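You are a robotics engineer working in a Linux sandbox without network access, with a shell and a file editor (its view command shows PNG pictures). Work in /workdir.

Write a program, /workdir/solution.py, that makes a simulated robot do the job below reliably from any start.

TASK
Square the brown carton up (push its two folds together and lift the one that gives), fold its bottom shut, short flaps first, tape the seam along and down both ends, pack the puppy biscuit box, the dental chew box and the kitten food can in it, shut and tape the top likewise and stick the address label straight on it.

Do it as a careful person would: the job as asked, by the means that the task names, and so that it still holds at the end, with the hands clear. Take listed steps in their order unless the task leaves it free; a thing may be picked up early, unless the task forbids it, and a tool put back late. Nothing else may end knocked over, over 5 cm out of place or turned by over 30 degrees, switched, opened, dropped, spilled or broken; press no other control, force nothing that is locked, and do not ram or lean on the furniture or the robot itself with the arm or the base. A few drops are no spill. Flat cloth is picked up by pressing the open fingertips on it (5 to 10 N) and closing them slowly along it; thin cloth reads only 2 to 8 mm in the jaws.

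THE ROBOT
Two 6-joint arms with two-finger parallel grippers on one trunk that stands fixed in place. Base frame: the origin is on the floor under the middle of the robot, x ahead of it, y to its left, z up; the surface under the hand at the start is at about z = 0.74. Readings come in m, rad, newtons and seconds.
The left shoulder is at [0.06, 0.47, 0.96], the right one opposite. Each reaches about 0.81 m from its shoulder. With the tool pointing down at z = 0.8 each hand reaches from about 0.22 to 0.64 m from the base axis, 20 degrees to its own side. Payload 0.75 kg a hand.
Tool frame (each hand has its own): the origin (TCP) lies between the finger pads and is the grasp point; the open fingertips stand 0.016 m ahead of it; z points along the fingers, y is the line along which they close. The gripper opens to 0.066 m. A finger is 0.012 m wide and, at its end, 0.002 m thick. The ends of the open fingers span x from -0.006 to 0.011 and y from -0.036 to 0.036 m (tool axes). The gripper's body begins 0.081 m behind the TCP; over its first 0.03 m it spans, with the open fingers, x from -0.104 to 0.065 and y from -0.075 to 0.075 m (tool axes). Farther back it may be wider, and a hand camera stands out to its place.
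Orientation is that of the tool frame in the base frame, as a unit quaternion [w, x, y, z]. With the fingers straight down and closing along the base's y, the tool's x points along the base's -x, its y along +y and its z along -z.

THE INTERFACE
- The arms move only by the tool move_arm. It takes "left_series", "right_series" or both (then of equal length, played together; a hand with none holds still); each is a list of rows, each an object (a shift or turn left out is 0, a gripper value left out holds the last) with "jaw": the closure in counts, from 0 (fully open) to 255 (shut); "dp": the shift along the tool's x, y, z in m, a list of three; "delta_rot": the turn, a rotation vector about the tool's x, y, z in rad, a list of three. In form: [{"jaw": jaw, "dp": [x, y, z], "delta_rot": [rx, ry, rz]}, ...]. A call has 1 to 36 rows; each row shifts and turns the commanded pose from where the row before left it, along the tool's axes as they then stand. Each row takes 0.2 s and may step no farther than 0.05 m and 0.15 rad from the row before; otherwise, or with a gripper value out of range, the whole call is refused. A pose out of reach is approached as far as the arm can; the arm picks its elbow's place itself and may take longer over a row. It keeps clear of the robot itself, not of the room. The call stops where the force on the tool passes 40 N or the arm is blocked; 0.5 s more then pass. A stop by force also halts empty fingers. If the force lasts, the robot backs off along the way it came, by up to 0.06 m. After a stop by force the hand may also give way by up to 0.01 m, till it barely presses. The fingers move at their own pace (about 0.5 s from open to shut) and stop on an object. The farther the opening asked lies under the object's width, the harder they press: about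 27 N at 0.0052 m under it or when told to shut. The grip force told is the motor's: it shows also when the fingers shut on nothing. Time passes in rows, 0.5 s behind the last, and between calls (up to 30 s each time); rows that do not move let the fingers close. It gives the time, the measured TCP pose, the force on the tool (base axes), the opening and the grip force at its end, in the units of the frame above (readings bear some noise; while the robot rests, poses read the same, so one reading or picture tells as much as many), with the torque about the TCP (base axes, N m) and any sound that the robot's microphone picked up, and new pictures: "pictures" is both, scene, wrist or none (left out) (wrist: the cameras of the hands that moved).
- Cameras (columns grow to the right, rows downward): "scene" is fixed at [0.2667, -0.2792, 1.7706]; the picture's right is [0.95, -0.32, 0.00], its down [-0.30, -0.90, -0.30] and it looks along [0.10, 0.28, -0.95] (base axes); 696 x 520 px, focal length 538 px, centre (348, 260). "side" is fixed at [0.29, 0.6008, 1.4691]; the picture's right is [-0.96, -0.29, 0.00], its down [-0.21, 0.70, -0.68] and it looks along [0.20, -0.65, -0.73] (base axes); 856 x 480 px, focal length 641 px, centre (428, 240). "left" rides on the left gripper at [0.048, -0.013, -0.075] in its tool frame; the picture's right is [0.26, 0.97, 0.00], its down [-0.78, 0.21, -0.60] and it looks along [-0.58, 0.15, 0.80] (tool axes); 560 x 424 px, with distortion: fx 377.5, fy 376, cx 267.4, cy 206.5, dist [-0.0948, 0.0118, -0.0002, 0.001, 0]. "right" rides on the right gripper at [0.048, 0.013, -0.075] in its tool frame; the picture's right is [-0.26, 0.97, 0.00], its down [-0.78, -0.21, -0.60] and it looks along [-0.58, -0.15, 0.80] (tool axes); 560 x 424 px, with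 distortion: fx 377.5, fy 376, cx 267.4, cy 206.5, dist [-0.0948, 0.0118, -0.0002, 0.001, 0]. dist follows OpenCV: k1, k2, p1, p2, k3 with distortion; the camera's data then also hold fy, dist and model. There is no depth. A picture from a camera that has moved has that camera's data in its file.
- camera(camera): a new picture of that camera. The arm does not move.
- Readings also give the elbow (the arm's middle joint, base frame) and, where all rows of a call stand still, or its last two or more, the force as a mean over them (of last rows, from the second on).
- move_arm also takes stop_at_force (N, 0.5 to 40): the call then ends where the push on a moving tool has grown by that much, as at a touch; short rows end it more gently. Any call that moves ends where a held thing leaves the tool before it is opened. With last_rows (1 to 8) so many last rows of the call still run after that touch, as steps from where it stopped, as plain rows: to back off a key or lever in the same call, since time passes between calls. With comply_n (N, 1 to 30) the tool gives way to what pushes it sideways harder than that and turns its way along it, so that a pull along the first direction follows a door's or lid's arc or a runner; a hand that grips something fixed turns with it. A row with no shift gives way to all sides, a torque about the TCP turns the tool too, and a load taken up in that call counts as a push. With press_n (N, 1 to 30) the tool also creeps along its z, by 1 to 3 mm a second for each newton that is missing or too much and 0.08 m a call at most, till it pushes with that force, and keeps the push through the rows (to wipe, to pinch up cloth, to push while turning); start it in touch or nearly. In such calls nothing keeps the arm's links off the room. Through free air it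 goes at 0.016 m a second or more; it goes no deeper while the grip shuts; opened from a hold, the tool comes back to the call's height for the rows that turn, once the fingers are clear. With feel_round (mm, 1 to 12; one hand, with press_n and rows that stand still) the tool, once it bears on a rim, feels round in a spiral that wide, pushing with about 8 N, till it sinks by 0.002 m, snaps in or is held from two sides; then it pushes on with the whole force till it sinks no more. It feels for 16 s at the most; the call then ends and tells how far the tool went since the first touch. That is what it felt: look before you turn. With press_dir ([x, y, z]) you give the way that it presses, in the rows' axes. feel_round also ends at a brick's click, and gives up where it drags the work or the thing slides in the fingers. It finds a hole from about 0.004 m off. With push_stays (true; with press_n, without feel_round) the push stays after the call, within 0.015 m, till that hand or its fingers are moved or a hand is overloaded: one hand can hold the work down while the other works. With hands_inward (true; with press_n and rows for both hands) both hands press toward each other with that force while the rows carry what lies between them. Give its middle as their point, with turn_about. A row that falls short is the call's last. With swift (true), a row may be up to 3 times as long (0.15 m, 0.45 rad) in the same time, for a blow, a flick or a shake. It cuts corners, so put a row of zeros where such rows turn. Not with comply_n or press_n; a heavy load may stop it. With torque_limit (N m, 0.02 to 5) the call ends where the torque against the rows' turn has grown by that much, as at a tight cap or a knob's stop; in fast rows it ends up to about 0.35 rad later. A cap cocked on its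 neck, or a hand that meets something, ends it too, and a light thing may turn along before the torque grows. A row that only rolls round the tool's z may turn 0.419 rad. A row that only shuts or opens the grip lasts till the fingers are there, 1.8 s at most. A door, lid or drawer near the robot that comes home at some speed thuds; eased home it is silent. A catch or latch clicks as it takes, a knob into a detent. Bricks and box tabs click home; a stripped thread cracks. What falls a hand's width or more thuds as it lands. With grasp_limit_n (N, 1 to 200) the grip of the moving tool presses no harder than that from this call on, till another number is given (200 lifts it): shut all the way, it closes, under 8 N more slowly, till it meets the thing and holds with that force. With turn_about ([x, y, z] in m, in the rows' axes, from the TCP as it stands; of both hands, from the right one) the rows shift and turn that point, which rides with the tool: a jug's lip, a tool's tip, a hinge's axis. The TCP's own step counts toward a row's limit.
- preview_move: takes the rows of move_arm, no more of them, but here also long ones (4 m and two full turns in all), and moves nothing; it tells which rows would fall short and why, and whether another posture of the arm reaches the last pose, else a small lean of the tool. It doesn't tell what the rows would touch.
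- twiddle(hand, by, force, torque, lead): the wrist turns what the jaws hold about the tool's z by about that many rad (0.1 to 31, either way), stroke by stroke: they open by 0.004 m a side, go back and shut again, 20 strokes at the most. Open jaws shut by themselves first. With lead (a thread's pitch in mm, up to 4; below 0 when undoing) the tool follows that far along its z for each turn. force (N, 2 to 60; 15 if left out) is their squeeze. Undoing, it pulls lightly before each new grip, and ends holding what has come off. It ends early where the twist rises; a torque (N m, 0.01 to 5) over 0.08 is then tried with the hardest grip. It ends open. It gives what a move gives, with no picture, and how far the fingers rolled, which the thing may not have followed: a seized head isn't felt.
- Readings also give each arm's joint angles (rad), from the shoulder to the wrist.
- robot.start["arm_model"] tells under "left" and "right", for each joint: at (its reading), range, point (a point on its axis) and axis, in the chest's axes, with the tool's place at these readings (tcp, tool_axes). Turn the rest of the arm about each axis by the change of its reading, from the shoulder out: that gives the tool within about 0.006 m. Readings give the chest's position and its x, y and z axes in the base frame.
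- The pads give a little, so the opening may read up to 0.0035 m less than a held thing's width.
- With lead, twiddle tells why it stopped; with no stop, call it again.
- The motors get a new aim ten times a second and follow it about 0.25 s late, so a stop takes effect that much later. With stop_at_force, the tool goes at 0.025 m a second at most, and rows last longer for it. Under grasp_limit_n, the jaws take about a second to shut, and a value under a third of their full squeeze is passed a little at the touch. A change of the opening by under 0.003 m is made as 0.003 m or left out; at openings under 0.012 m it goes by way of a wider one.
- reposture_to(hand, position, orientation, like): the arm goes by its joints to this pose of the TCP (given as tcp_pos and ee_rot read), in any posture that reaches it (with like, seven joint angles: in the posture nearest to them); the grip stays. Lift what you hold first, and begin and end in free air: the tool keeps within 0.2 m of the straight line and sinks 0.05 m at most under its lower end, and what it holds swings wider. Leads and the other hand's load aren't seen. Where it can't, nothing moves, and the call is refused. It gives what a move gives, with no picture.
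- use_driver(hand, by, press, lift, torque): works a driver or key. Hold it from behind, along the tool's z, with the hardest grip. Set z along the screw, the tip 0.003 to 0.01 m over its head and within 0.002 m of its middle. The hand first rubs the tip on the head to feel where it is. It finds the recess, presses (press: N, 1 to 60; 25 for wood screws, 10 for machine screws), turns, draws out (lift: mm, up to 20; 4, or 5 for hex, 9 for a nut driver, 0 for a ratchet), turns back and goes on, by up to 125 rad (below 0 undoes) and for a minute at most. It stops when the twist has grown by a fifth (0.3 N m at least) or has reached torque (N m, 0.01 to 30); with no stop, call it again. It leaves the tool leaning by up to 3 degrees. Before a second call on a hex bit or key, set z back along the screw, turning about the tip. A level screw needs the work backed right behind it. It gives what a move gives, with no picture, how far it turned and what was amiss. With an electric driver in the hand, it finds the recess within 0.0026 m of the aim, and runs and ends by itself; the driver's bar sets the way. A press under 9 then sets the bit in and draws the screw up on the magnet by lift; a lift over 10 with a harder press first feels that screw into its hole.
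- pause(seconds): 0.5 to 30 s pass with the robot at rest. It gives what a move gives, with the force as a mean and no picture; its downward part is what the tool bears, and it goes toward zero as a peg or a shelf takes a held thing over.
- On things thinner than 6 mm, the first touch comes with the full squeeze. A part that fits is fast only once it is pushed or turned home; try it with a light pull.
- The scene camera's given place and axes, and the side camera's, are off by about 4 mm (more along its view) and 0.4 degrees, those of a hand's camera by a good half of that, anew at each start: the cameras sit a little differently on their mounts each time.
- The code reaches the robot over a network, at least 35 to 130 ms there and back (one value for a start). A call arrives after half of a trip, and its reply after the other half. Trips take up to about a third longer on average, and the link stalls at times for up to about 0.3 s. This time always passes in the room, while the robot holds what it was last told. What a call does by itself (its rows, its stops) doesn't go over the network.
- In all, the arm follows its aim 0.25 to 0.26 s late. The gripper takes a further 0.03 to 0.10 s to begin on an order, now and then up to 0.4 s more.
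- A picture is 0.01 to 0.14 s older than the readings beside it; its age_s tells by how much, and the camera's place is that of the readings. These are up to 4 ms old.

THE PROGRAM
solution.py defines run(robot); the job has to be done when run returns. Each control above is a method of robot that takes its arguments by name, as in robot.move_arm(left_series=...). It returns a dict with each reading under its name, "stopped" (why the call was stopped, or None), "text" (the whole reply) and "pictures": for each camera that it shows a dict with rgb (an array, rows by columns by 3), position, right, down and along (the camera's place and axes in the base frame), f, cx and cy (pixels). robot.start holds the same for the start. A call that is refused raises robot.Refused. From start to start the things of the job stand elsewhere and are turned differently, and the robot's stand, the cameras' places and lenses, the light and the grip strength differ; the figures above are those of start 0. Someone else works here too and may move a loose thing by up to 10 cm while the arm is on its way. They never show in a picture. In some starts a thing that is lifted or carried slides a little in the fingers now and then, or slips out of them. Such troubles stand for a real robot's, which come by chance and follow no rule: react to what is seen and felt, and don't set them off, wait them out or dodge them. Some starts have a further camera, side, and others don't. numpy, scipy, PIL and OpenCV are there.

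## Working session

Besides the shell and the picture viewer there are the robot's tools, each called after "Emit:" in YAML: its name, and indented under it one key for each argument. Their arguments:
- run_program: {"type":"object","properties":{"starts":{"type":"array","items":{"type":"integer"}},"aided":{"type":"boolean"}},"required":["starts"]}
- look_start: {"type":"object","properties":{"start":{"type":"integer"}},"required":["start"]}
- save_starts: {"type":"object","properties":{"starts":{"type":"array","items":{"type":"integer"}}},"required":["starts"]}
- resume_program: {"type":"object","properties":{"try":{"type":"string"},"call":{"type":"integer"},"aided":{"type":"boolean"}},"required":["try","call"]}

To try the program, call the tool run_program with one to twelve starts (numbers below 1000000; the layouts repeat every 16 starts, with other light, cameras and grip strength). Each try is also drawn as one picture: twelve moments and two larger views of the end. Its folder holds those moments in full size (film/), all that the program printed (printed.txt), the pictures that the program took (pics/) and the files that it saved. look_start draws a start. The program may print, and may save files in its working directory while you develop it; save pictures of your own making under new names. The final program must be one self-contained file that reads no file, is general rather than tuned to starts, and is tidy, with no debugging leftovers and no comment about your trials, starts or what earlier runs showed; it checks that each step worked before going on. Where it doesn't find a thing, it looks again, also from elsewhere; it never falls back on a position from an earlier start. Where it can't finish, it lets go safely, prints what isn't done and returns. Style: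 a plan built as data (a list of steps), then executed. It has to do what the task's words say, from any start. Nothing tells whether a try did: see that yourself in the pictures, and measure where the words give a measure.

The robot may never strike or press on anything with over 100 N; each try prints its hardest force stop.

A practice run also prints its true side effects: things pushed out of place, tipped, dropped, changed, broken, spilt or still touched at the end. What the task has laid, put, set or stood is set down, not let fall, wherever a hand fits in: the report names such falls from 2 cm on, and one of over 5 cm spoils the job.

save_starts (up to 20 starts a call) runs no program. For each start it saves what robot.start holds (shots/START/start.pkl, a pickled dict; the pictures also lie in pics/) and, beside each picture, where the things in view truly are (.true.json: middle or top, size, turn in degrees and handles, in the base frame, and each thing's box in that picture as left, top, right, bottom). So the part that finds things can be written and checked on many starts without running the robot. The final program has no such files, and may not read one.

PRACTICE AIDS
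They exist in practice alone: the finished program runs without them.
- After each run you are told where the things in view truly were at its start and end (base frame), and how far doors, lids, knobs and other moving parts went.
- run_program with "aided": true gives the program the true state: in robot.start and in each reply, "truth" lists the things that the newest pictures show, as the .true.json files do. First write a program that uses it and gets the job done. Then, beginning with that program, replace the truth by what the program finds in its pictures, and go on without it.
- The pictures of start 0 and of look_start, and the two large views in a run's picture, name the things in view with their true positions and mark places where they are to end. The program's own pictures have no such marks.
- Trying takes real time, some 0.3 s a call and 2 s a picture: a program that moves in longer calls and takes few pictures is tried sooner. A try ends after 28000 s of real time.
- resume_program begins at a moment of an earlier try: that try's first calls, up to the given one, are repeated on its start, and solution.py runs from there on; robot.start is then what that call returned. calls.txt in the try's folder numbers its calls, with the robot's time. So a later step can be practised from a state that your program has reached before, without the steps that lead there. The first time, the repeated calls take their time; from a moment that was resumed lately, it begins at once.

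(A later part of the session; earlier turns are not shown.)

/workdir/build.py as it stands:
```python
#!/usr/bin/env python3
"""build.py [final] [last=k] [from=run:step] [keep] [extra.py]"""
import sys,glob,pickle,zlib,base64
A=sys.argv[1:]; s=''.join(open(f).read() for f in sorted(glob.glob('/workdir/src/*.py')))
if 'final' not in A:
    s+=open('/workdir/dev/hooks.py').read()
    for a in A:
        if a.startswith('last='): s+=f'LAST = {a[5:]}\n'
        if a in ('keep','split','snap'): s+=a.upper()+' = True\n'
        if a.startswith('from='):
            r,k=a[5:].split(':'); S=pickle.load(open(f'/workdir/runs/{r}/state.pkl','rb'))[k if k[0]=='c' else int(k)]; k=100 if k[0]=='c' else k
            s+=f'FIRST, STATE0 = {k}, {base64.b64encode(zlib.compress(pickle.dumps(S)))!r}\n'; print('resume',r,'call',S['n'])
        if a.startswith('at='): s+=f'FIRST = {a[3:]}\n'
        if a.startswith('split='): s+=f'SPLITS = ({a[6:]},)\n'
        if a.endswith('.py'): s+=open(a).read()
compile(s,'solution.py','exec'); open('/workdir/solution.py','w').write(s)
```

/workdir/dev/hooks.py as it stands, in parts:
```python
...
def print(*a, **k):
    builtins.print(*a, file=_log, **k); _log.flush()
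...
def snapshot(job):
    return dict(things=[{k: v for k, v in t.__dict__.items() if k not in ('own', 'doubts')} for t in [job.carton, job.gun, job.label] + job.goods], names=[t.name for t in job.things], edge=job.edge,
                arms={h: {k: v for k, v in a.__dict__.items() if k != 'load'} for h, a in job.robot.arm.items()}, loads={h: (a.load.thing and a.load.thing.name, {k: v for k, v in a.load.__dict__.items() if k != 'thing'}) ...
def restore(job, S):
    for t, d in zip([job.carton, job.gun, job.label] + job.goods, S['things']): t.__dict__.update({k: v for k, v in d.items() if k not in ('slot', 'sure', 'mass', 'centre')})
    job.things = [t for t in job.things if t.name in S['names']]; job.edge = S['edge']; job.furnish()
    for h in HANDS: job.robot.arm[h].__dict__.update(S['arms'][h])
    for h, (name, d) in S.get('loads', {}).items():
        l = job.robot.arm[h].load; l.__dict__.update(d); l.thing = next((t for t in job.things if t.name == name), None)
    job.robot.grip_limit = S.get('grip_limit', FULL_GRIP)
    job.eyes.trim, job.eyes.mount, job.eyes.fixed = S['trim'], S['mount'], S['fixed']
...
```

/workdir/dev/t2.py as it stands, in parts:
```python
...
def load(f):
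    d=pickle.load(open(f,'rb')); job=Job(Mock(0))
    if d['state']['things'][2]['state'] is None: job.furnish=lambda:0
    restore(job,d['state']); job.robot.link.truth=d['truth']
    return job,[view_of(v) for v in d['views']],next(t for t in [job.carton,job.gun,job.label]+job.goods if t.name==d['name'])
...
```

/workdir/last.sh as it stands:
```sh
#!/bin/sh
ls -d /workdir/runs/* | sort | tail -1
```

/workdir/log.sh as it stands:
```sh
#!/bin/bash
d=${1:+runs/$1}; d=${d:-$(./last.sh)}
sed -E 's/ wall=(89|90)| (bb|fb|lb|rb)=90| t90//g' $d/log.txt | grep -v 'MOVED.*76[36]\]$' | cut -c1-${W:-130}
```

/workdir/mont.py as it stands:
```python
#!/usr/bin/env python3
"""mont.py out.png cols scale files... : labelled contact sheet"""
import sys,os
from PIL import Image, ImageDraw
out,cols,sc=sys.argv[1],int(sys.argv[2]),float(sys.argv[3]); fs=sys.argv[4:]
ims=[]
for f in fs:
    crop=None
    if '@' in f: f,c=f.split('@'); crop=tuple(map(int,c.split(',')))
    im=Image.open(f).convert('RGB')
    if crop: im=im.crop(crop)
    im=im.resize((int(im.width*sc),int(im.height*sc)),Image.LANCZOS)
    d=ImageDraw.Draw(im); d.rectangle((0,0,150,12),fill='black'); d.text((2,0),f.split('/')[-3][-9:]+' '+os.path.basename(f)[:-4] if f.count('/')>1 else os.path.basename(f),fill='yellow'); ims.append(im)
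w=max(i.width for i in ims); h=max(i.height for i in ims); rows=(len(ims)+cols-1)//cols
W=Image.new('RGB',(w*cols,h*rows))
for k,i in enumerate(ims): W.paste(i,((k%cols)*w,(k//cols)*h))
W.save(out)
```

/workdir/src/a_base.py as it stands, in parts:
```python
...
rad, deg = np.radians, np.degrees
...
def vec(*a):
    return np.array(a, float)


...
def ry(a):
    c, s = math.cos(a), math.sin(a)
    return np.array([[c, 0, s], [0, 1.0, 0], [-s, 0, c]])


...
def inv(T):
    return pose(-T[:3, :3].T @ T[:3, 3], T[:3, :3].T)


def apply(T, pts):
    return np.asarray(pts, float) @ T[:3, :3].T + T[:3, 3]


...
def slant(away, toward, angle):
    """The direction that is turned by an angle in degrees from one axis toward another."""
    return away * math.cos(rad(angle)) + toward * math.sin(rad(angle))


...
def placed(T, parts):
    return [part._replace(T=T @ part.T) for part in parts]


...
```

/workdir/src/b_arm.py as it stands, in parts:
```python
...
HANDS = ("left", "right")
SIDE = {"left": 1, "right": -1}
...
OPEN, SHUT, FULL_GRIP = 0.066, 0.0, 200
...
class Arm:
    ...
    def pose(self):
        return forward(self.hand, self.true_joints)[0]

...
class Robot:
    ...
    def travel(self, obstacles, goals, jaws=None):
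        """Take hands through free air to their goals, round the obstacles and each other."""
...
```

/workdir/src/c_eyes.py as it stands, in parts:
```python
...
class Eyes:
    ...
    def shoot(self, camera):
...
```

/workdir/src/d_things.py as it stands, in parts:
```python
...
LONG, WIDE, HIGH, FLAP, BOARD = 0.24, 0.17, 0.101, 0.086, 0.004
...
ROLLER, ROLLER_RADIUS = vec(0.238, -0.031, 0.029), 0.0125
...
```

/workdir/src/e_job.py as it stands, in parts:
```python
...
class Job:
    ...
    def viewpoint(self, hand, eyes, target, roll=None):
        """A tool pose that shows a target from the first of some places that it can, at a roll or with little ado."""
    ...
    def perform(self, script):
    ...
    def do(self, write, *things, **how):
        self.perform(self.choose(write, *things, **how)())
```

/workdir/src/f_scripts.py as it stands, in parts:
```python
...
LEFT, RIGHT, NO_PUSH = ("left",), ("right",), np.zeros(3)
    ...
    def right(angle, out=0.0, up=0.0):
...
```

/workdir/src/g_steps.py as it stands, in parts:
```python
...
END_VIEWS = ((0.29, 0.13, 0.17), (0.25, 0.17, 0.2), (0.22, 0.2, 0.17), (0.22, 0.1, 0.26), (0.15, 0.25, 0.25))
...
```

Emit:
resume_program:
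  try: "113_start1"
  call: 400
  aided: true

```text
start 1: the program ran to its end; ended at 845 s after 19 calls; force stops 0; side effects: wj carton back top is still touched; wj carton front top is still touched; wj gun is still touched; picture: runs/117_start1/film.png
truly, at the start (base frame, m): brown carton middle [0.46, -0.113, 0.742], turned -90.0 degrees; puppy biscuit box middle [0.481, 0.086, 0.759], turned 70.0 degrees; brown carton inside top [0.415, -0.113, 0.828], turned -90.0 degrees; dental chew box middle [0.313, 0.223, 0.756], turned 93.0 degrees; kitten food can middle [0.317, 0.087, 0.759], turned 77.0 degrees; address label middle [0.575, 0.147, 0.815], turned -90.0 degrees; brown carton left bottom flap middle [0.37, -0.077, 0.749], turned to 0.0 degrees (shut 90.0, open 0.0); brown carton front bottom flap middle [0.366, -0.113, 0.742], turned to 0.0 degrees (shut 90.0, open 0.0); brown carton back bottom flap middle [0.366, -0.282, 0.752], turned to 0.0 degrees (shut 90.0, open 0.0); brown carton left wall middle [0.46, -0.077, 0.749], turned to 2.0 degrees (shut 90.0, open 0.0); orange ball middle [0.327, 0.301, 0.762], turned -90.0 degrees; brown carton right bottom flap middle [0.37, -0.318, 0.745], turned to -0.0 degrees (shut 90.0, open 0.0); brown carton back wall middle [0.46, -0.282, 0.752], turned to 178.0 degrees (shut 90.0, open 0.0); blue ball middle [0.389, 0.301, 0.762], turned -90.0 degrees; brown carton right wall middle [0.46, -0.318, 0.745], turned to 2.0 degrees (shut 90.0, open 0.0); brown carton left top flap middle [0.55, -0.077, 0.749], turned to 0.0 degrees (shut 90.0, open 0.0)
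truly, at the end (base frame, m): brown carton middle [0.369, -0.229, 0.792], turned 160.0 degrees; puppy biscuit box middle [0.378, -0.19, 0.766], turned -22.0 degrees; address label middle [0.575, 0.147, 0.815], turned -90.0 degrees; brown carton right top flap middle [0.325, -0.12, 0.839], turned to 90.0 degrees (shut 90.0, open 0.0); red tape gun middle [0.476, -0.514, 0.778], turned 8.0 degrees; brown carton right wall middle [0.285, -0.105, 0.792], turned to 89.4 degrees (shut 90.0, open 0.0); brown carton back top flap middle [0.413, -0.106, 0.843], turned to 90.3 degrees (shut 90.0, open 0.0); brown carton front top flap middle [0.384, -0.189, 0.843], turned to 90.3 degrees (shut 90.0, open 0.0); brown carton right bottom flap middle [0.325, -0.12, 0.745], turned to 89.7 degrees (shut 90.0, open 0.0); brown carton back wall middle [0.428, -0.066, 0.792], turned to 90.6 degrees (shut 90.0, open 0.0); brown carton front bottom flap middle [0.384, -0.189, 0.742], turned to 90.0 degrees (shut 90.0, open 0.0); brown carton left top flap middle [0.472, -0.175, 0.839], turned to 90.0 degrees (shut 90.0, open 0.0); brown carton left bottom flap middle [0.472, -0.175, 0.745], turned to 89.7 degrees (shut 90.0, open 0.0); spinner game leaflet middle [0.811, -0.414, 0.873], turned 90.0 degrees; label feeder middle [0.601, 0.147, 0.777], turned -90.0 degrees; orange ball middle [0.327, 0.301, 0.762], turned -90.0 degrees
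truly, parts that move: brown carton left bottom flap turns from 90 (shut) to 0 (open) degrees: 0 at the start, 0 to 89.7 on the way, 89.7 at the end; brown carton front bottom flap turns from 90 (shut) to 0 (open) degrees: 0 at the start, 0 to 90 on the way, 90 at the end; brown carton back bottom flap turns from 90 (shut) to 0 (open) degrees: 0 at the start, 0 to 0 on the way, 0 at the end; brown carton left wall turns from 90 (shut) to 0 (open) degrees: 2 at the start, 2 to 89.4 on the way, 89.4 at the end; brown carton right bottom flap turns from 90 (shut) to 0 (open) degrees: -0 at the start, -0 to 89.7 on the way, 89.7 at the end; brown carton back wall turns from 90 (shut) to 0 (open) degrees: 178 at the start, 90.6 to 178 on the way, 90.6 at the end; brown carton right wall turns from 90 (shut) to 0 (open) degrees: 2 at the start, 2 to 89.4 on the way, 89.4 at the end; brown carton left top flap turns from 90 (shut) to 0 (open) degrees: 0 at the start, 0 to 90 on the way, 90 at the end
```

```bash
cd /workdir && ./log.sh | sed -E 's/ (lt|rt|bt|ft)=90//g; s/ lm\[[^]]*\]//' | grep -vE '^   \.|see'; ls $(./last.sh)/pics/*side.png | sed 's/.*\///;s/_side.png//' | tr '\n' ' '
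```

```text
  plan holding_shut 0.1 hold_roll:-1 hold_pitch:55
  plan taking_the_gun 0.0 
  plan taking_the_gun 0.0 
Traceback (most recent call last):
  File "solution.py", line 2102, in run
    if 'experiment' in globals(): experiment(job)
                                  ~~~~~~~~~~^^^^^
  File "solution.py", line 2136, in experiment
    job.perform(job.approach(gun, RIGHT, lambda: job.choose(taking_the_gun, gun))()[1:])
    ~~~~~~~~~~~^^^^^^^^^^^^^^^^^^^^^^^^^^^^^^^^^^^^^^^^^^^^^^^^^^^^^^^^^^^^^^^^^^^^^^^^^
  File "solution.py", line 1276, in perform
    flush()
    ~~~~~^^
  File "solution.py", line 1271, in flush
    robot.move(*pending)
    ~~~~~~~~~~^^^^^^^^^^
  File "solution.py", line 2072, in move
    MARKS[f'c{L.n}'] = pickle.loads(pickle.dumps(snapshot(JOB[0])))
                                    ~~~~~~~~~~~~^^^^^^^^^^^^^^^^^^
_pickle.PicklingError: Can't pickle <class '<run_path>.Part'>: import of module '<run_path>' failed

END [419] t=845.4
454 461 467 
```

```bash
cd /workdir && python3 - <<'E'
import sys; sys.path.insert(0,'dev'); from ed import *
sub(H,"if k != 'thing'})","if k not in ('thing', 'parts')})")
sub(H,"if t.name == name), None)","if t.name == name), None); l.parts = placed(inv(l.grip), l.thing.own) if l.thing else []")
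E
./build.py from=113_start1:13 at=100 dev/x5.py
```

```text
resume 113_start1 call 400
```

Emit:
resume_program:
  try: "113_start1"
  call: 400
  aided: true

```text
start 1: the program ran to its end; ended at 919 s after 62 calls; force stops 0; side effects: wj carton back top is still touched; wj gun is still touched; picture: runs/118_start1/film.png
truly, at the start (base frame, m): brown carton middle [0.46, -0.113, 0.742], turned -90.0 degrees; puppy biscuit box middle [0.481, 0.086, 0.759], turned 70.0 degrees; brown carton inside top [0.415, -0.113, 0.828], turned -90.0 degrees; dental chew box middle [0.313, 0.223, 0.756], turned 93.0 degrees; kitten food can middle [0.317, 0.087, 0.759], turned 77.0 degrees; address label middle [0.575, 0.147, 0.815], turned -90.0 degrees; brown carton left bottom flap middle [0.37, -0.077, 0.749], turned to 0.0 degrees (shut 90.0, open 0.0); brown carton front bottom flap middle [0.366, -0.113, 0.742], turned to 0.0 degrees (shut 90.0, open 0.0); brown carton back bottom flap middle [0.366, -0.282, 0.752], turned to 0.0 degrees (shut 90.0, open 0.0); brown carton left wall middle [0.46, -0.077, 0.749], turned to 2.0 degrees (shut 90.0, open 0.0); orange ball middle [0.327, 0.301, 0.762], turned -90.0 degrees; brown carton right bottom flap middle [0.37, -0.318, 0.745], turned to -0.0 degrees (shut 90.0, open 0.0); brown carton back wall middle [0.46, -0.282, 0.752], turned to 178.0 degrees (shut 90.0, open 0.0); blue ball middle [0.389, 0.301, 0.762], turned -90.0 degrees; brown carton right wall middle [0.46, -0.318, 0.745], turned to 2.0 degrees (shut 90.0, open 0.0); brown carton left top flap middle [0.55, -0.077, 0.749], turned to 0.0 degrees (shut 90.0, open 0.0)
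truly, at the end (base frame, m): brown carton middle [0.365, -0.228, 0.792], turned 158.0 degrees; address label middle [0.575, 0.147, 0.815], turned -90.0 degrees; brown carton back top flap middle [0.412, -0.106, 0.843], turned to 90.3 degrees (shut 90.0, open 0.0); red tape gun middle [0.181, -0.059, 0.904], turned -22.0 degrees; brown carton back wall middle [0.428, -0.066, 0.792], turned to 90.6 degrees (shut 90.0, open 0.0); brown carton right top flap middle [0.324, -0.117, 0.839], turned to 90.0 degrees (shut 90.0, open 0.0); brown carton front top flap middle [0.381, -0.187, 0.843], turned to 90.2 degrees (shut 90.0, open 0.0); brown carton right wall middle [0.283, -0.101, 0.792], turned to 89.4 degrees (shut 90.0, open 0.0); brown carton left top flap middle [0.47, -0.176, 0.839], turned to 90.0 degrees (shut 90.0, open 0.0); brown carton front bottom flap middle [0.381, -0.187, 0.742], turned to 90.0 degrees (shut 90.0, open 0.0); brown carton left wall middle [0.51, -0.192, 0.792], turned to 89.4 degrees (shut 90.0, open 0.0); label feeder middle [0.601, 0.147, 0.777], turned -90.0 degrees; thumb nut middle [0.47, 0.27, 0.747], turned -90.0 degrees; blue ball middle [0.389, 0.301, 0.762], turned -90.0 degrees; pompom teaser middle [0.56, 0.267, 0.778], turned -90.0 degrees; orange ball middle [0.327, 0.301, 0.762], turned -90.0 degrees
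truly, parts that move: brown carton left bottom flap turns from 90 (shut) to 0 (open) degrees: 0 at the start, 0 to 89.7 on the way, 89.7 at the end; brown carton front bottom flap turns from 90 (shut) to 0 (open) degrees: 0 at the start, 0 to 90 on the way, 90 at the end; brown carton back bottom flap turns from 90 (shut) to 0 (open) degrees: 0 at the start, 0 to 0 on the way, 0 at the end; brown carton left wall turns from 90 (shut) to 0 (open) degrees: 2 at the start, 2 to 89.4 on the way, 89.4 at the end; brown carton right bottom flap turns from 90 (shut) to 0 (open) degrees: -0 at the start, -0 to 89.7 on the way, 89.7 at the end; brown carton back wall turns from 90 (shut) to 0 (open) degrees: 178 at the start, 90.6 to 178 on the way, 90.6 at the end; brown carton right wall turns from 90 (shut) to 0 (open) degrees: 2 at the start, 2 to 89.4 on the way, 89.4 at the end; brown carton left top flap turns from 90 (shut) to 0 (open) degrees: 0 at the start, 0 to 90 on the way, 90 at the end
```

```bash
cd /workdir && ./log.sh | sed -E 's/ (lt|rt|bt|ft)=90//g; s/ lm\[[^]]*\]//' | grep -vE '^   \.|see'; ls $(./last.sh)/pics/*side.png | sed 's/.*\///;s/_side.png//' | tr '\n' ' '
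```

```text
  plan holding_shut 0.1 hold_roll:-1 hold_pitch:55
  plan taking_the_gun 0.0 
  plan taking_the_gun 0.0 
   g[421] goal[187,-341,3] m[4,2,5] true[356,-294,4] off[-1,0,1] F[0,0,-5] w22 
  plan taping 0.2 
  grip[427] [60,0,16] 51.9 err handle[4,0,-3] centre[3,4,-4]
  plan taping 0.2 
   g[429] goal[149,5,-55] m[1,-1,-1] true[153,-4,-55] off[0,0,0] F[0,1,-2] w22 
   g[430] goal[137,5,-55] m[-4,1,5] true[139,-1,-50] off[-1,1,0] F[8,3,-4] w22 
   g[431] goal[137,5,-28] m[-9,3,3] true[140,0,-26] off[-4,0,-3] F[6,0,-6] w22 rip
   g[432] goal[137,5,-4] m[-13,2,3] true[137,-2,-4] off[-9,-2,-5] F[3,0,-4] w23 rip
   g[434] goal[60,5,13] m[-7,-7,-3] true[58,-10,10] off[-9,-2,-5] F[3,2,3] w22 snap, rip, rip
   g[435] goal[25,5,13] m[-2,-3,-3] true[29,-5,10] off[-4,3,-3] F[2,4,2] w22 rip
   g[436] goal[-15,5,13] m[0,0,-2] true[-9,-3,10] off[-2,5,-3] F[1,3,2] w22 rip
   g[437] goal[-12,2,13] m[-2,0,0] true[-10,-4,12] off[-2,5,-2] F[-1,-1,-4] w22 
   g[439] goal[-14,4,13] m[-3,0,0] true[-12,-2,12] off[-2,5,-2] F[0,0,-4] w22 
   g[440] goal[-54,3,12] m[-1,0,-2] true[-50,-2,10] off[-2,5,-2] F[2,3,-1] w22 rip
MARK 440
   g[442] goal[-147,0,-12] m[-3,5,-2] true[-146,0,-16] off[-1,6,-2] F[1,-1,-3] w22 rip, rip, rip
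try 0.014 56 2
   g[443] goal[-135,0,-14] m[0,3,1] true[-134,-1,-17] off[-1,6,-2] F[-3,4,-5] w22 
try 0.018 56 3.5
   g[445] goal[-135,0,-18] m[2,2,-1] true[-132,-2,-24] off[-1,6,-2] F[-2,-1,-3] w22 
try 0.022 59 3.5
   g[447] goal[-135,0,-22] m[3,2,0] true[-133,0,-31] off[-1,6,-2] F[1,-2,-3] w22 
try 0.026 62 3.5
   g[449] goal[-135,0,-26] m[3,1,-1] true[-133,-1,-37] off[-1,6,-2] F[0,-2,-3] w22 
try 0.03 65 3.5
   g[451] goal[-135,0,-30] m[2,2,0] true[-132,-1,-39] off[-1,6,-2] F[0,-1,-3] w22 
try 0.034 68 3.5
   g[453] goal[-135,0,-34] m[1,2,0] true[-133,-1,-44] off[-1,6,-2] F[-1,-3,-2] w22 
try 0.038 71 3.5
   g[455] goal[-135,0,-38] m[0,2,0] true[-132,-1,-47] off[-1,6,-2] F[-1,-1,-3] w22 
try 0.042 68 3.5
   g[457] goal[-135,0,-42] m[1,2,3] true[-133,-1,-48] off[-1,6,-2] F[-4,2,-5] w22 
try 0.046 65 3.5
   g[459] goal[-135,0,-46] m[2,3,4] true[-133,1,-51] off[-1,6,-2] F[-5,3,-6] w22 
try 0.05 62 3.5
   g[461] goal[-135,0,-50] m[3,2,4] true[-132,0,-54] off[-1,6,-2] F[-4,2,-6] w22 
ALL DONE
END [462] t=919.1
454 461 467 481 498 500 503 505 507 509 511 513 515 517 
```

```bash
cd /workdir && P=runs/118_start1/pics; c=@400,90,680,300; ./mont.py v/a.png 4 1.5 $P/498_side.png$c $P/503_side.png$c $P/509_side.png$c $P/517_side.png$c; ls runs/118_start1/film | tail -3
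```

```text
09_910s.png
10_919s.png
11_919s.png
```

View /workdir/v/a.png

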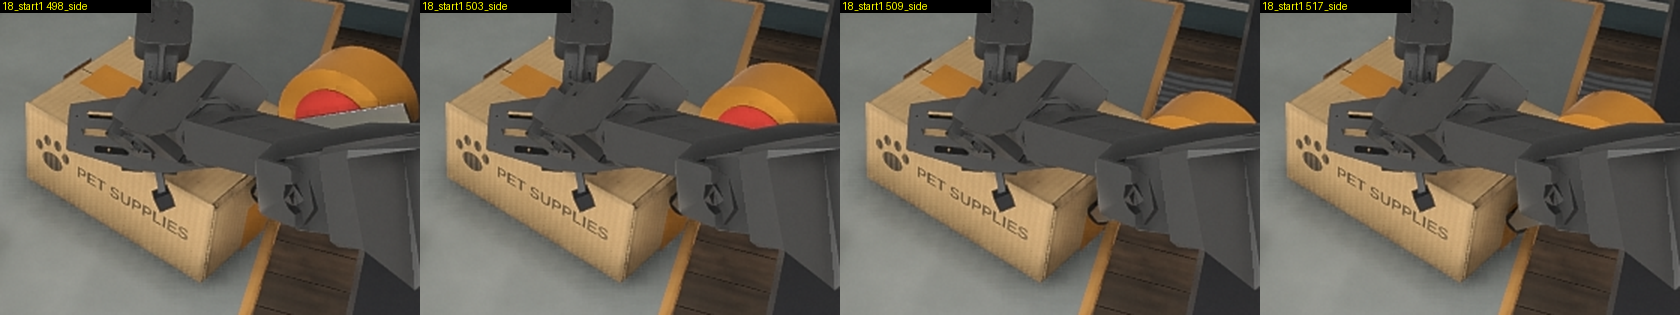

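```bash
cd /workdir && cat > dev/x6.py <<'E'
def tools(job):
    carton, robot = job.carton, job.robot
    grip = robot.right.load.grip
    K, end, top = carton.frame, LONG / 2 + BOARD, carton.top - 0.001
    def roller(x, z, lead, normal=90, force=0.0, out=0.0, **more):
        face, R = slant(X, Z, normal), ry(-rad(lead)) @ np.column_stack([-Z, X, -Y])
        centre = vec(x, 0, z) + (ROLLER_RADIUS + out) * face
        return dict(dict(right=K @ pose(centre - R @ ROLLER, R) @ grip, push=dict(right=-force * K[:3, :3] @ face), speed=0.005, turn=0.05), **more)
    return roller, K, end, top
def finish(job, low):
    roller, K, end, top = tools(job)
    job.perform([roller(-end, low, 62, 180, out=0.01), roller(-end, low + 0.045, 30, 180, out=0.05, turn=0.08), roller(-end, low + 0.09, 20, 180, out=0.105, dwell=2),
                 dict(left=0.06 * Z, right=0.06 * Z, push=dict(left=NO_PUSH), speed=0.012)])
    job.do(laying_the_gun_down, job.gun)
    job.travel({hand: job.viewpoint(hand, [apply(K, [-side * x, side * y, top + z]) for x, y, z in END_VIEWS], apply(K, [-side * LONG / 2, 0, top - 0.02])) for hand, side in SIDE.items()}, dict.fromkeys(HANDS, OPEN))
    for h in HANDS: job.eyes.shoot(h)
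E
cat > dev/x7.py <<'E'
def experiment(job): finish(job, job.carton.top - 0.051)
E
./build.py from=118_start1:c461 dev/x6.py dev/x7.py
```

```text
resume 118_start1 call 461
```

Emit:
resume_program:
  try: "118_start1"
  call: 461
  aided: true

```text
start 1: the program ran to its end; ended at 958 s after 13 calls; force stops 0; side effects: none; picture: runs/119_start1/film.png
truly, at the start (base frame, m): brown carton middle [0.46, -0.113, 0.742], turned -90.0 degrees; puppy biscuit box middle [0.481, 0.086, 0.759], turned 70.0 degrees; brown carton inside top [0.415, -0.113, 0.828], turned -90.0 degrees; dental chew box middle [0.313, 0.223, 0.756], turned 93.0 degrees; kitten food can middle [0.317, 0.087, 0.759], turned 77.0 degrees; address label middle [0.575, 0.147, 0.815], turned -90.0 degrees; brown carton left bottom flap middle [0.37, -0.077, 0.749], turned to 0.0 degrees (shut 90.0, open 0.0); brown carton front bottom flap middle [0.366, -0.113, 0.742], turned to 0.0 degrees (shut 90.0, open 0.0); brown carton back bottom flap middle [0.366, -0.282, 0.752], turned to 0.0 degrees (shut 90.0, open 0.0); brown carton left wall middle [0.46, -0.077, 0.749], turned to 2.0 degrees (shut 90.0, open 0.0); orange ball middle [0.327, 0.301, 0.762], turned -90.0 degrees; brown carton right bottom flap middle [0.37, -0.318, 0.745], turned to -0.0 degrees (shut 90.0, open 0.0); brown carton back wall middle [0.46, -0.282, 0.752], turned to 178.0 degrees (shut 90.0, open 0.0); blue ball middle [0.389, 0.301, 0.762], turned -90.0 degrees; brown carton right wall middle [0.46, -0.318, 0.745], turned to 2.0 degrees (shut 90.0, open 0.0); brown carton left top flap middle [0.55, -0.077, 0.749], turned to 0.0 degrees (shut 90.0, open 0.0)
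truly, at the end (base frame, m): brown carton middle [0.363, -0.223, 0.792], turned 159.0 degrees; kitten food can middle [0.366, -0.082, 0.766], turned 56.0 degrees; address label middle [0.575, 0.147, 0.815], turned -90.0 degrees; brown carton right top flap middle [0.32, -0.113, 0.839], turned to 90.0 degrees (shut 90.0, open 0.0); brown carton right wall middle [0.279, -0.098, 0.792], turned to 89.4 degrees (shut 90.0, open 0.0); brown carton left top flap middle [0.467, -0.17, 0.839], turned to 90.0 degrees (shut 90.0, open 0.0); brown carton left wall middle [0.507, -0.185, 0.792], turned to 89.4 degrees (shut 90.0, open 0.0); brown carton back top flap middle [0.408, -0.1, 0.843], turned to 90.3 degrees (shut 90.0, open 0.0); brown carton front top flap middle [0.379, -0.183, 0.843], turned to 90.2 degrees (shut 90.0, open 0.0); red tape gun middle [0.479, -0.519, 0.769], turned 7.0 degrees; brown carton back wall middle [0.423, -0.06, 0.792], turned to 90.6 degrees (shut 90.0, open 0.0); spinner game leaflet middle [0.811, -0.414, 0.873], turned 90.0 degrees; brown carton front bottom flap middle [0.379, -0.183, 0.742], turned to 90.0 degrees (shut 90.0, open 0.0); orange ball middle [0.327, 0.301, 0.762], turned -90.0 degrees; blue ball middle [0.389, 0.301, 0.762], turned -90.0 degrees; ball stand middle [0.358, 0.332, 0.744], turned -90.0 degrees
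truly, parts that move: brown carton left bottom flap turns from 90 (shut) to 0 (open) degrees: 0 at the start, 0 to 89.7 on the way, 89.7 at the end; brown carton front bottom flap turns from 90 (shut) to 0 (open) degrees: 0 at the start, 0 to 90 on the way, 90 at the end; brown carton back bottom flap turns from 90 (shut) to 0 (open) degrees: 0 at the start, 0 to 0 on the way, 0 at the end; brown carton left wall turns from 90 (shut) to 0 (open) degrees: 2 at the start, 2 to 89.4 on the way, 89.4 at the end; brown carton right bottom flap turns from 90 (shut) to 0 (open) degrees: -0 at the start, -0 to 89.7 on the way, 89.7 at the end; brown carton back wall turns from 90 (shut) to 0 (open) degrees: 178 at the start, 90.6 to 178 on the way, 90.6 at the end; brown carton right wall turns from 90 (shut) to 0 (open) degrees: 2 at the start, 2 to 89.4 on the way, 89.4 at the end; brown carton left top flap turns from 90 (shut) to 0 (open) degrees: 0 at the start, 0 to 90 on the way, 90 at the end
```

```bash
cd /workdir && ./log.sh | sed -E 's/ (lt|rt|bt|ft)=90//g; s/ lm\[[^]]*\]//' | grep -vE '^   \.|see'; d=$(./last.sh); ./mont.py v/b.png 2 1.2 $d/pics/*_left.png $d/pics/*_right.png
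```

```text
   g[463] goal[-235,-3,100] m[0,4,4] true[-238,-3,100] off[-1,6,-2] F[0,1,-7] w22 snap
  plan laying_the_gun_down 0.0 
ALL DONE
END [474] t=957.4
```

View /workdir/v/b.png

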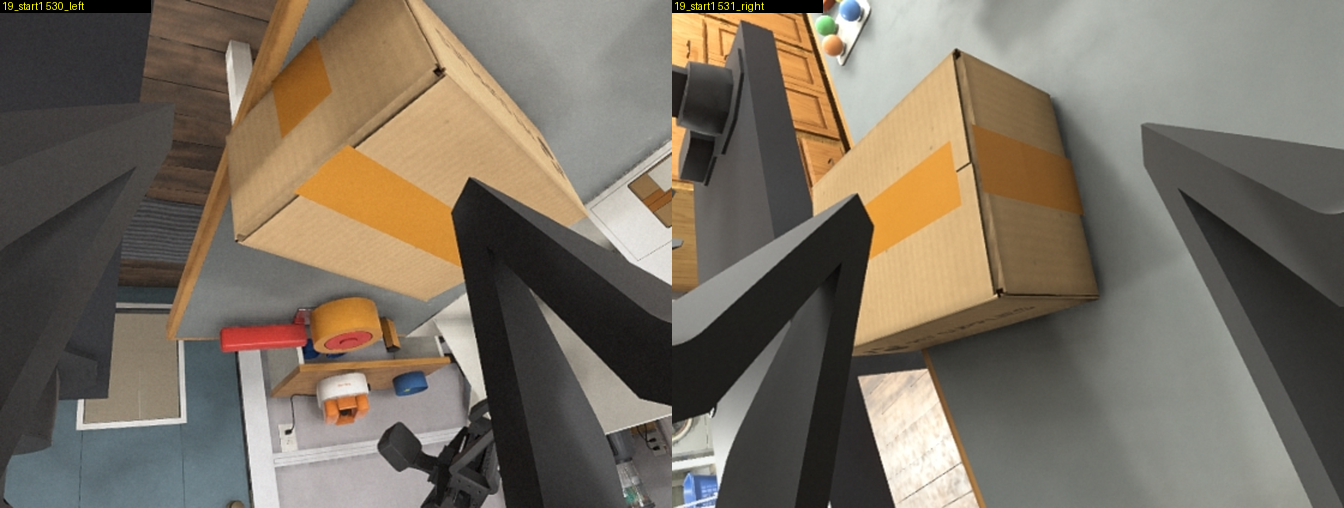

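```bash
cd /workdir && cat > dev/x7.py <<'E'
def experiment(job):
    roller, K, end, top = tools(job); link = job.robot.link
    job.perform([roller(-0.095, top, 30, 90, 7, feel=RIGHT), roller(-end + 0.008, top, 36, 90, 6), roller(-end, top, 40, 110, 0, out=0.008), roller(-end, top, 52, 160, 0, out=0.012), roller(-end, top - 0.014, 72, 180, out=0.012)])
    for z, lead in ((0.014, 72), (0.04, 62)):
        job.perform([roller(-end, top - z, lead, 180, out=0.008)])
        for d in range(2, 30, 3):
            n = len(job.robot.heard); print('try', z, lead, d); job.perform([roller(-end, top - z - 0.0003 * d, lead, 180, out=-d / 1000)])
            if 'rip' in job.robot.heard[n:]: break
        job.perform([roller(-end, top - z - 0.0003 * d, lead, 180, out=0.008)])
    finish(job, top - 0.05)
E
./build.py from=118_start1:c440 dev/x6.py dev/x7.py
```

```text
resume 118_start1 call 440
```

Emit:
resume_program:
  try: "118_start1"
  call: 440
  aided: true

```text
start 1: the program ran to its end; ended at 968 s after 35 calls; force stops 0; side effects: none; picture: runs/120_start1/film.png
truly, at the start (base frame, m): brown carton middle [0.46, -0.113, 0.742], turned -90.0 degrees; puppy biscuit box middle [0.481, 0.086, 0.759], turned 70.0 degrees; brown carton inside top [0.415, -0.113, 0.828], turned -90.0 degrees; dental chew box middle [0.313, 0.223, 0.756], turned 93.0 degrees; kitten food can middle [0.317, 0.087, 0.759], turned 77.0 degrees; address label middle [0.575, 0.147, 0.815], turned -90.0 degrees; brown carton left bottom flap middle [0.37, -0.077, 0.749], turned to 0.0 degrees (shut 90.0, open 0.0); brown carton front bottom flap middle [0.366, -0.113, 0.742], turned to 0.0 degrees (shut 90.0, open 0.0); brown carton back bottom flap middle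 [0.366, -0.282, 0.752], turned to 0.0 degrees (shut 90.0, open 0.0); brown carton left wall middle [0.46, -0.077, 0.749], turned to 2.0 degrees (shut 90.0, open 0.0); orange ball middle [0.327, 0.301, 0.762], turned -90.0 degrees; brown carton right bottom flap middle [0.37, -0.318, 0.745], turned to -0.0 degrees (shut 90.0, open 0.0); brown carton back wall middle [0.46, -0.282, 0.752], turned to 178.0 degrees (shut 90.0, open 0.0); blue ball middle [0.389, 0.301, 0.762], turned -90.0 degrees; brown carton right wall middle [0.46, -0.318, 0.745], turned to 2.0 degrees (shut 90.0, open 0.0); brown carton left top flap middle [0.55, -0.077, 0.749], turned to 0.0 degrees (shut 90.0, open 0.0)
truly, at the end (base frame, m): brown carton middle [0.364, -0.225, 0.792], turned 159.0 degrees; kitten food can middle [0.368, -0.083, 0.766], turned 56.0 degrees; address label middle [0.575, 0.147, 0.815], turned -90.0 degrees; brown carton right top flap middle [0.321, -0.115, 0.839], turned to 90.0 degrees (shut 90.0, open 0.0); brown carton right wall middle [0.28, -0.099, 0.792], turned to 89.4 degrees (shut 90.0, open 0.0); brown carton left top flap middle [0.468, -0.172, 0.839], turned to 90.0 degrees (shut 90.0, open 0.0); brown carton left wall middle [0.508, -0.187, 0.792], turned to 89.4 degrees (shut 90.0, open 0.0); brown carton back top flap middle [0.409, -0.102, 0.843], turned to 90.3 degrees (shut 90.0, open 0.0); brown carton front top flap middle [0.379, -0.184, 0.843], turned to 90.2 degrees (shut 90.0, open 0.0); red tape gun middle [0.482, -0.519, 0.769], turned 7.0 degrees; brown carton back wall middle [0.425, -0.062, 0.792], turned to 90.6 degrees (shut 90.0, open 0.0); spinner game leaflet middle [0.811, -0.414, 0.873], turned 90.0 degrees; brown carton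 front bottom flap middle [0.379, -0.184, 0.742], turned to 90.0 degrees (shut 90.0, open 0.0); orange ball middle [0.327, 0.301, 0.762], turned -90.0 degrees; blue ball middle [0.389, 0.301, 0.762], turned -90.0 degrees; ball stand middle [0.358, 0.332, 0.744], turned -90.0 degrees
truly, parts that move: brown carton left bottom flap turns from 90 (shut) to 0 (open) degrees: 0 at the start, 0 to 89.7 on the way, 89.7 at the end; brown carton front bottom flap turns from 90 (shut) to 0 (open) degrees: 0 at the start, 0 to 90 on the way, 90 at the end; brown carton back bottom flap turns from 90 (shut) to 0 (open) degrees: 0 at the start, 0 to 0 on the way, 0 at the end; brown carton left wall turns from 90 (shut) to 0 (open) degrees: 2 at the start, 2 to 89.4 on the way, 89.4 at the end; brown carton right bottom flap turns from 90 (shut) to 0 (open) degrees: -0 at the start, -0 to 89.7 on the way, 89.7 at the end; brown carton back wall turns from 90 (shut) to 0 (open) degrees: 178 at the start, 90.6 to 178 on the way, 90.6 at the end; brown carton right wall turns from 90 (shut) to 0 (open) degrees: 2 at the start, 2 to 89.4 on the way, 89.4 at the end; brown carton left top flap turns from 90 (shut) to 0 (open) degrees: 0 at the start, 0 to 90 on the way, 90 at the end
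```

```bash
cd /workdir && ./log.sh | sed -E 's/ (lt|rt|bt|ft)=90//g; s/ lm\[[^]]*\]//' | grep -vE '^   \.|see|^try'; d=$(./last.sh); ./mont.py v/b.png 2 0.8 $d/pics/*_left.png
```

```text
   g[441] goal[-94,2,12] m[4,0,-3] true[-82,-2,10] off[-2,5,-2] F[1,1,7] w22 rip, rip
   g[443] goal[-147,0,-14] m[-5,2,-4] true[-148,-1,-24] off[-5,5,-3] F[3,-1,-4] w22 rip
   g[444] goal[-143,0,-14] m[-5,2,-1] true[-144,0,-19] off[-5,5,-3] F[-3,3,-6] w22 
   g[445] goal[-133,0,-15] m[-5,2,0] true[-133,0,-18] off[-5,5,-3] F[-2,3,-6] w22 
   g[446] goal[-130,1,-16] m[-7,3,-1] true[-134,1,-21] off[-5,5,-3] F[-3,2,-6] w22 
   g[447] goal[-127,1,-16] m[-11,4,-1] true[-133,2,-22] off[-5,5,-3] F[-4,2,-6] w22 
   g[448] goal[-124,1,-17] m[-13,4,-1] true[-133,3,-22] off[-5,5,-3] F[-4,2,-6] w22 
   g[449] goal[-121,1,-18] m[-15,5,0] true[-133,2,-24] off[-5,5,-3] F[-6,2,-6] w22 
   g[450] goal[-118,1,-19] m[-17,6,-1] true[-133,3,-29] off[-5,5,-3] F[-7,1,-5] w22 rip
   g[451] goal[-143,0,-19] m[-5,4,-3] true[-147,1,-31] off[-5,5,-3] F[2,-2,-4] w22 
   g[452] goal[-143,0,-40] m[-4,4,0] true[-147,-1,-47] off[-5,5,-3] F[-3,3,-6] w22 
   g[453] goal[-133,0,-41] m[-4,3,-1] true[-138,-2,-50] off[-5,5,-3] F[-2,3,-6] w22 
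   g[454] goal[-130,1,-41] m[-4,3,-1] true[-135,-1,-51] off[-5,5,-3] F[-2,2,-6] w22 
   g[455] goal[-127,1,-42] m[-5,2,-1] true[-133,-1,-52] off[-5,5,-3] F[-3,2,-6] w22 
   g[456] goal[-124,1,-43] m[-9,4,-1] true[-132,-1,-53] off[-5,5,-3] F[-3,2,-6] w22 
   g[457] goal[-121,1,-44] m[-11,5,-1] true[-132,0,-54] off[-5,5,-3] F[-5,2,-5] w22 
   g[458] goal[-118,1,-45] m[-14,5,-2] true[-131,2,-54] off[-5,5,-3] F[-4,1,-6] w22 
   g[459] goal[-115,1,-46] m[-16,6,-2] true[-132,4,-58] off[-5,5,-3] F[-6,2,-5] w22 
   g[460] goal[-112,1,-47] m[-16,7,-1] true[-131,2,-61] off[-5,5,-3] F[-6,2,-6] w23 
   g[461] goal[-109,1,-48] m[-17,6,-2] true[-132,3,-66] off[-5,5,-3] F[-7,3,-6] w23 
   g[462] goal[-106,1,-49] m[-17,7,-2] true[-132,3,-70] off[-5,5,-3] F[-6,2,-5] w23 snap, rip
   g[463] goal[-143,0,-49] m[-4,3,-2] true[-155,-2,-70] off[-5,5,-3] F[2,-4,-3] w23 
   g[465] goal[-237,-2,100] m[-2,3,3] true[-256,-3,98] off[-5,5,-3] F[-1,1,-6] w23 snap
  plan laying_the_gun_down 0.0 
ALL DONE
END [475] t=967.5
```

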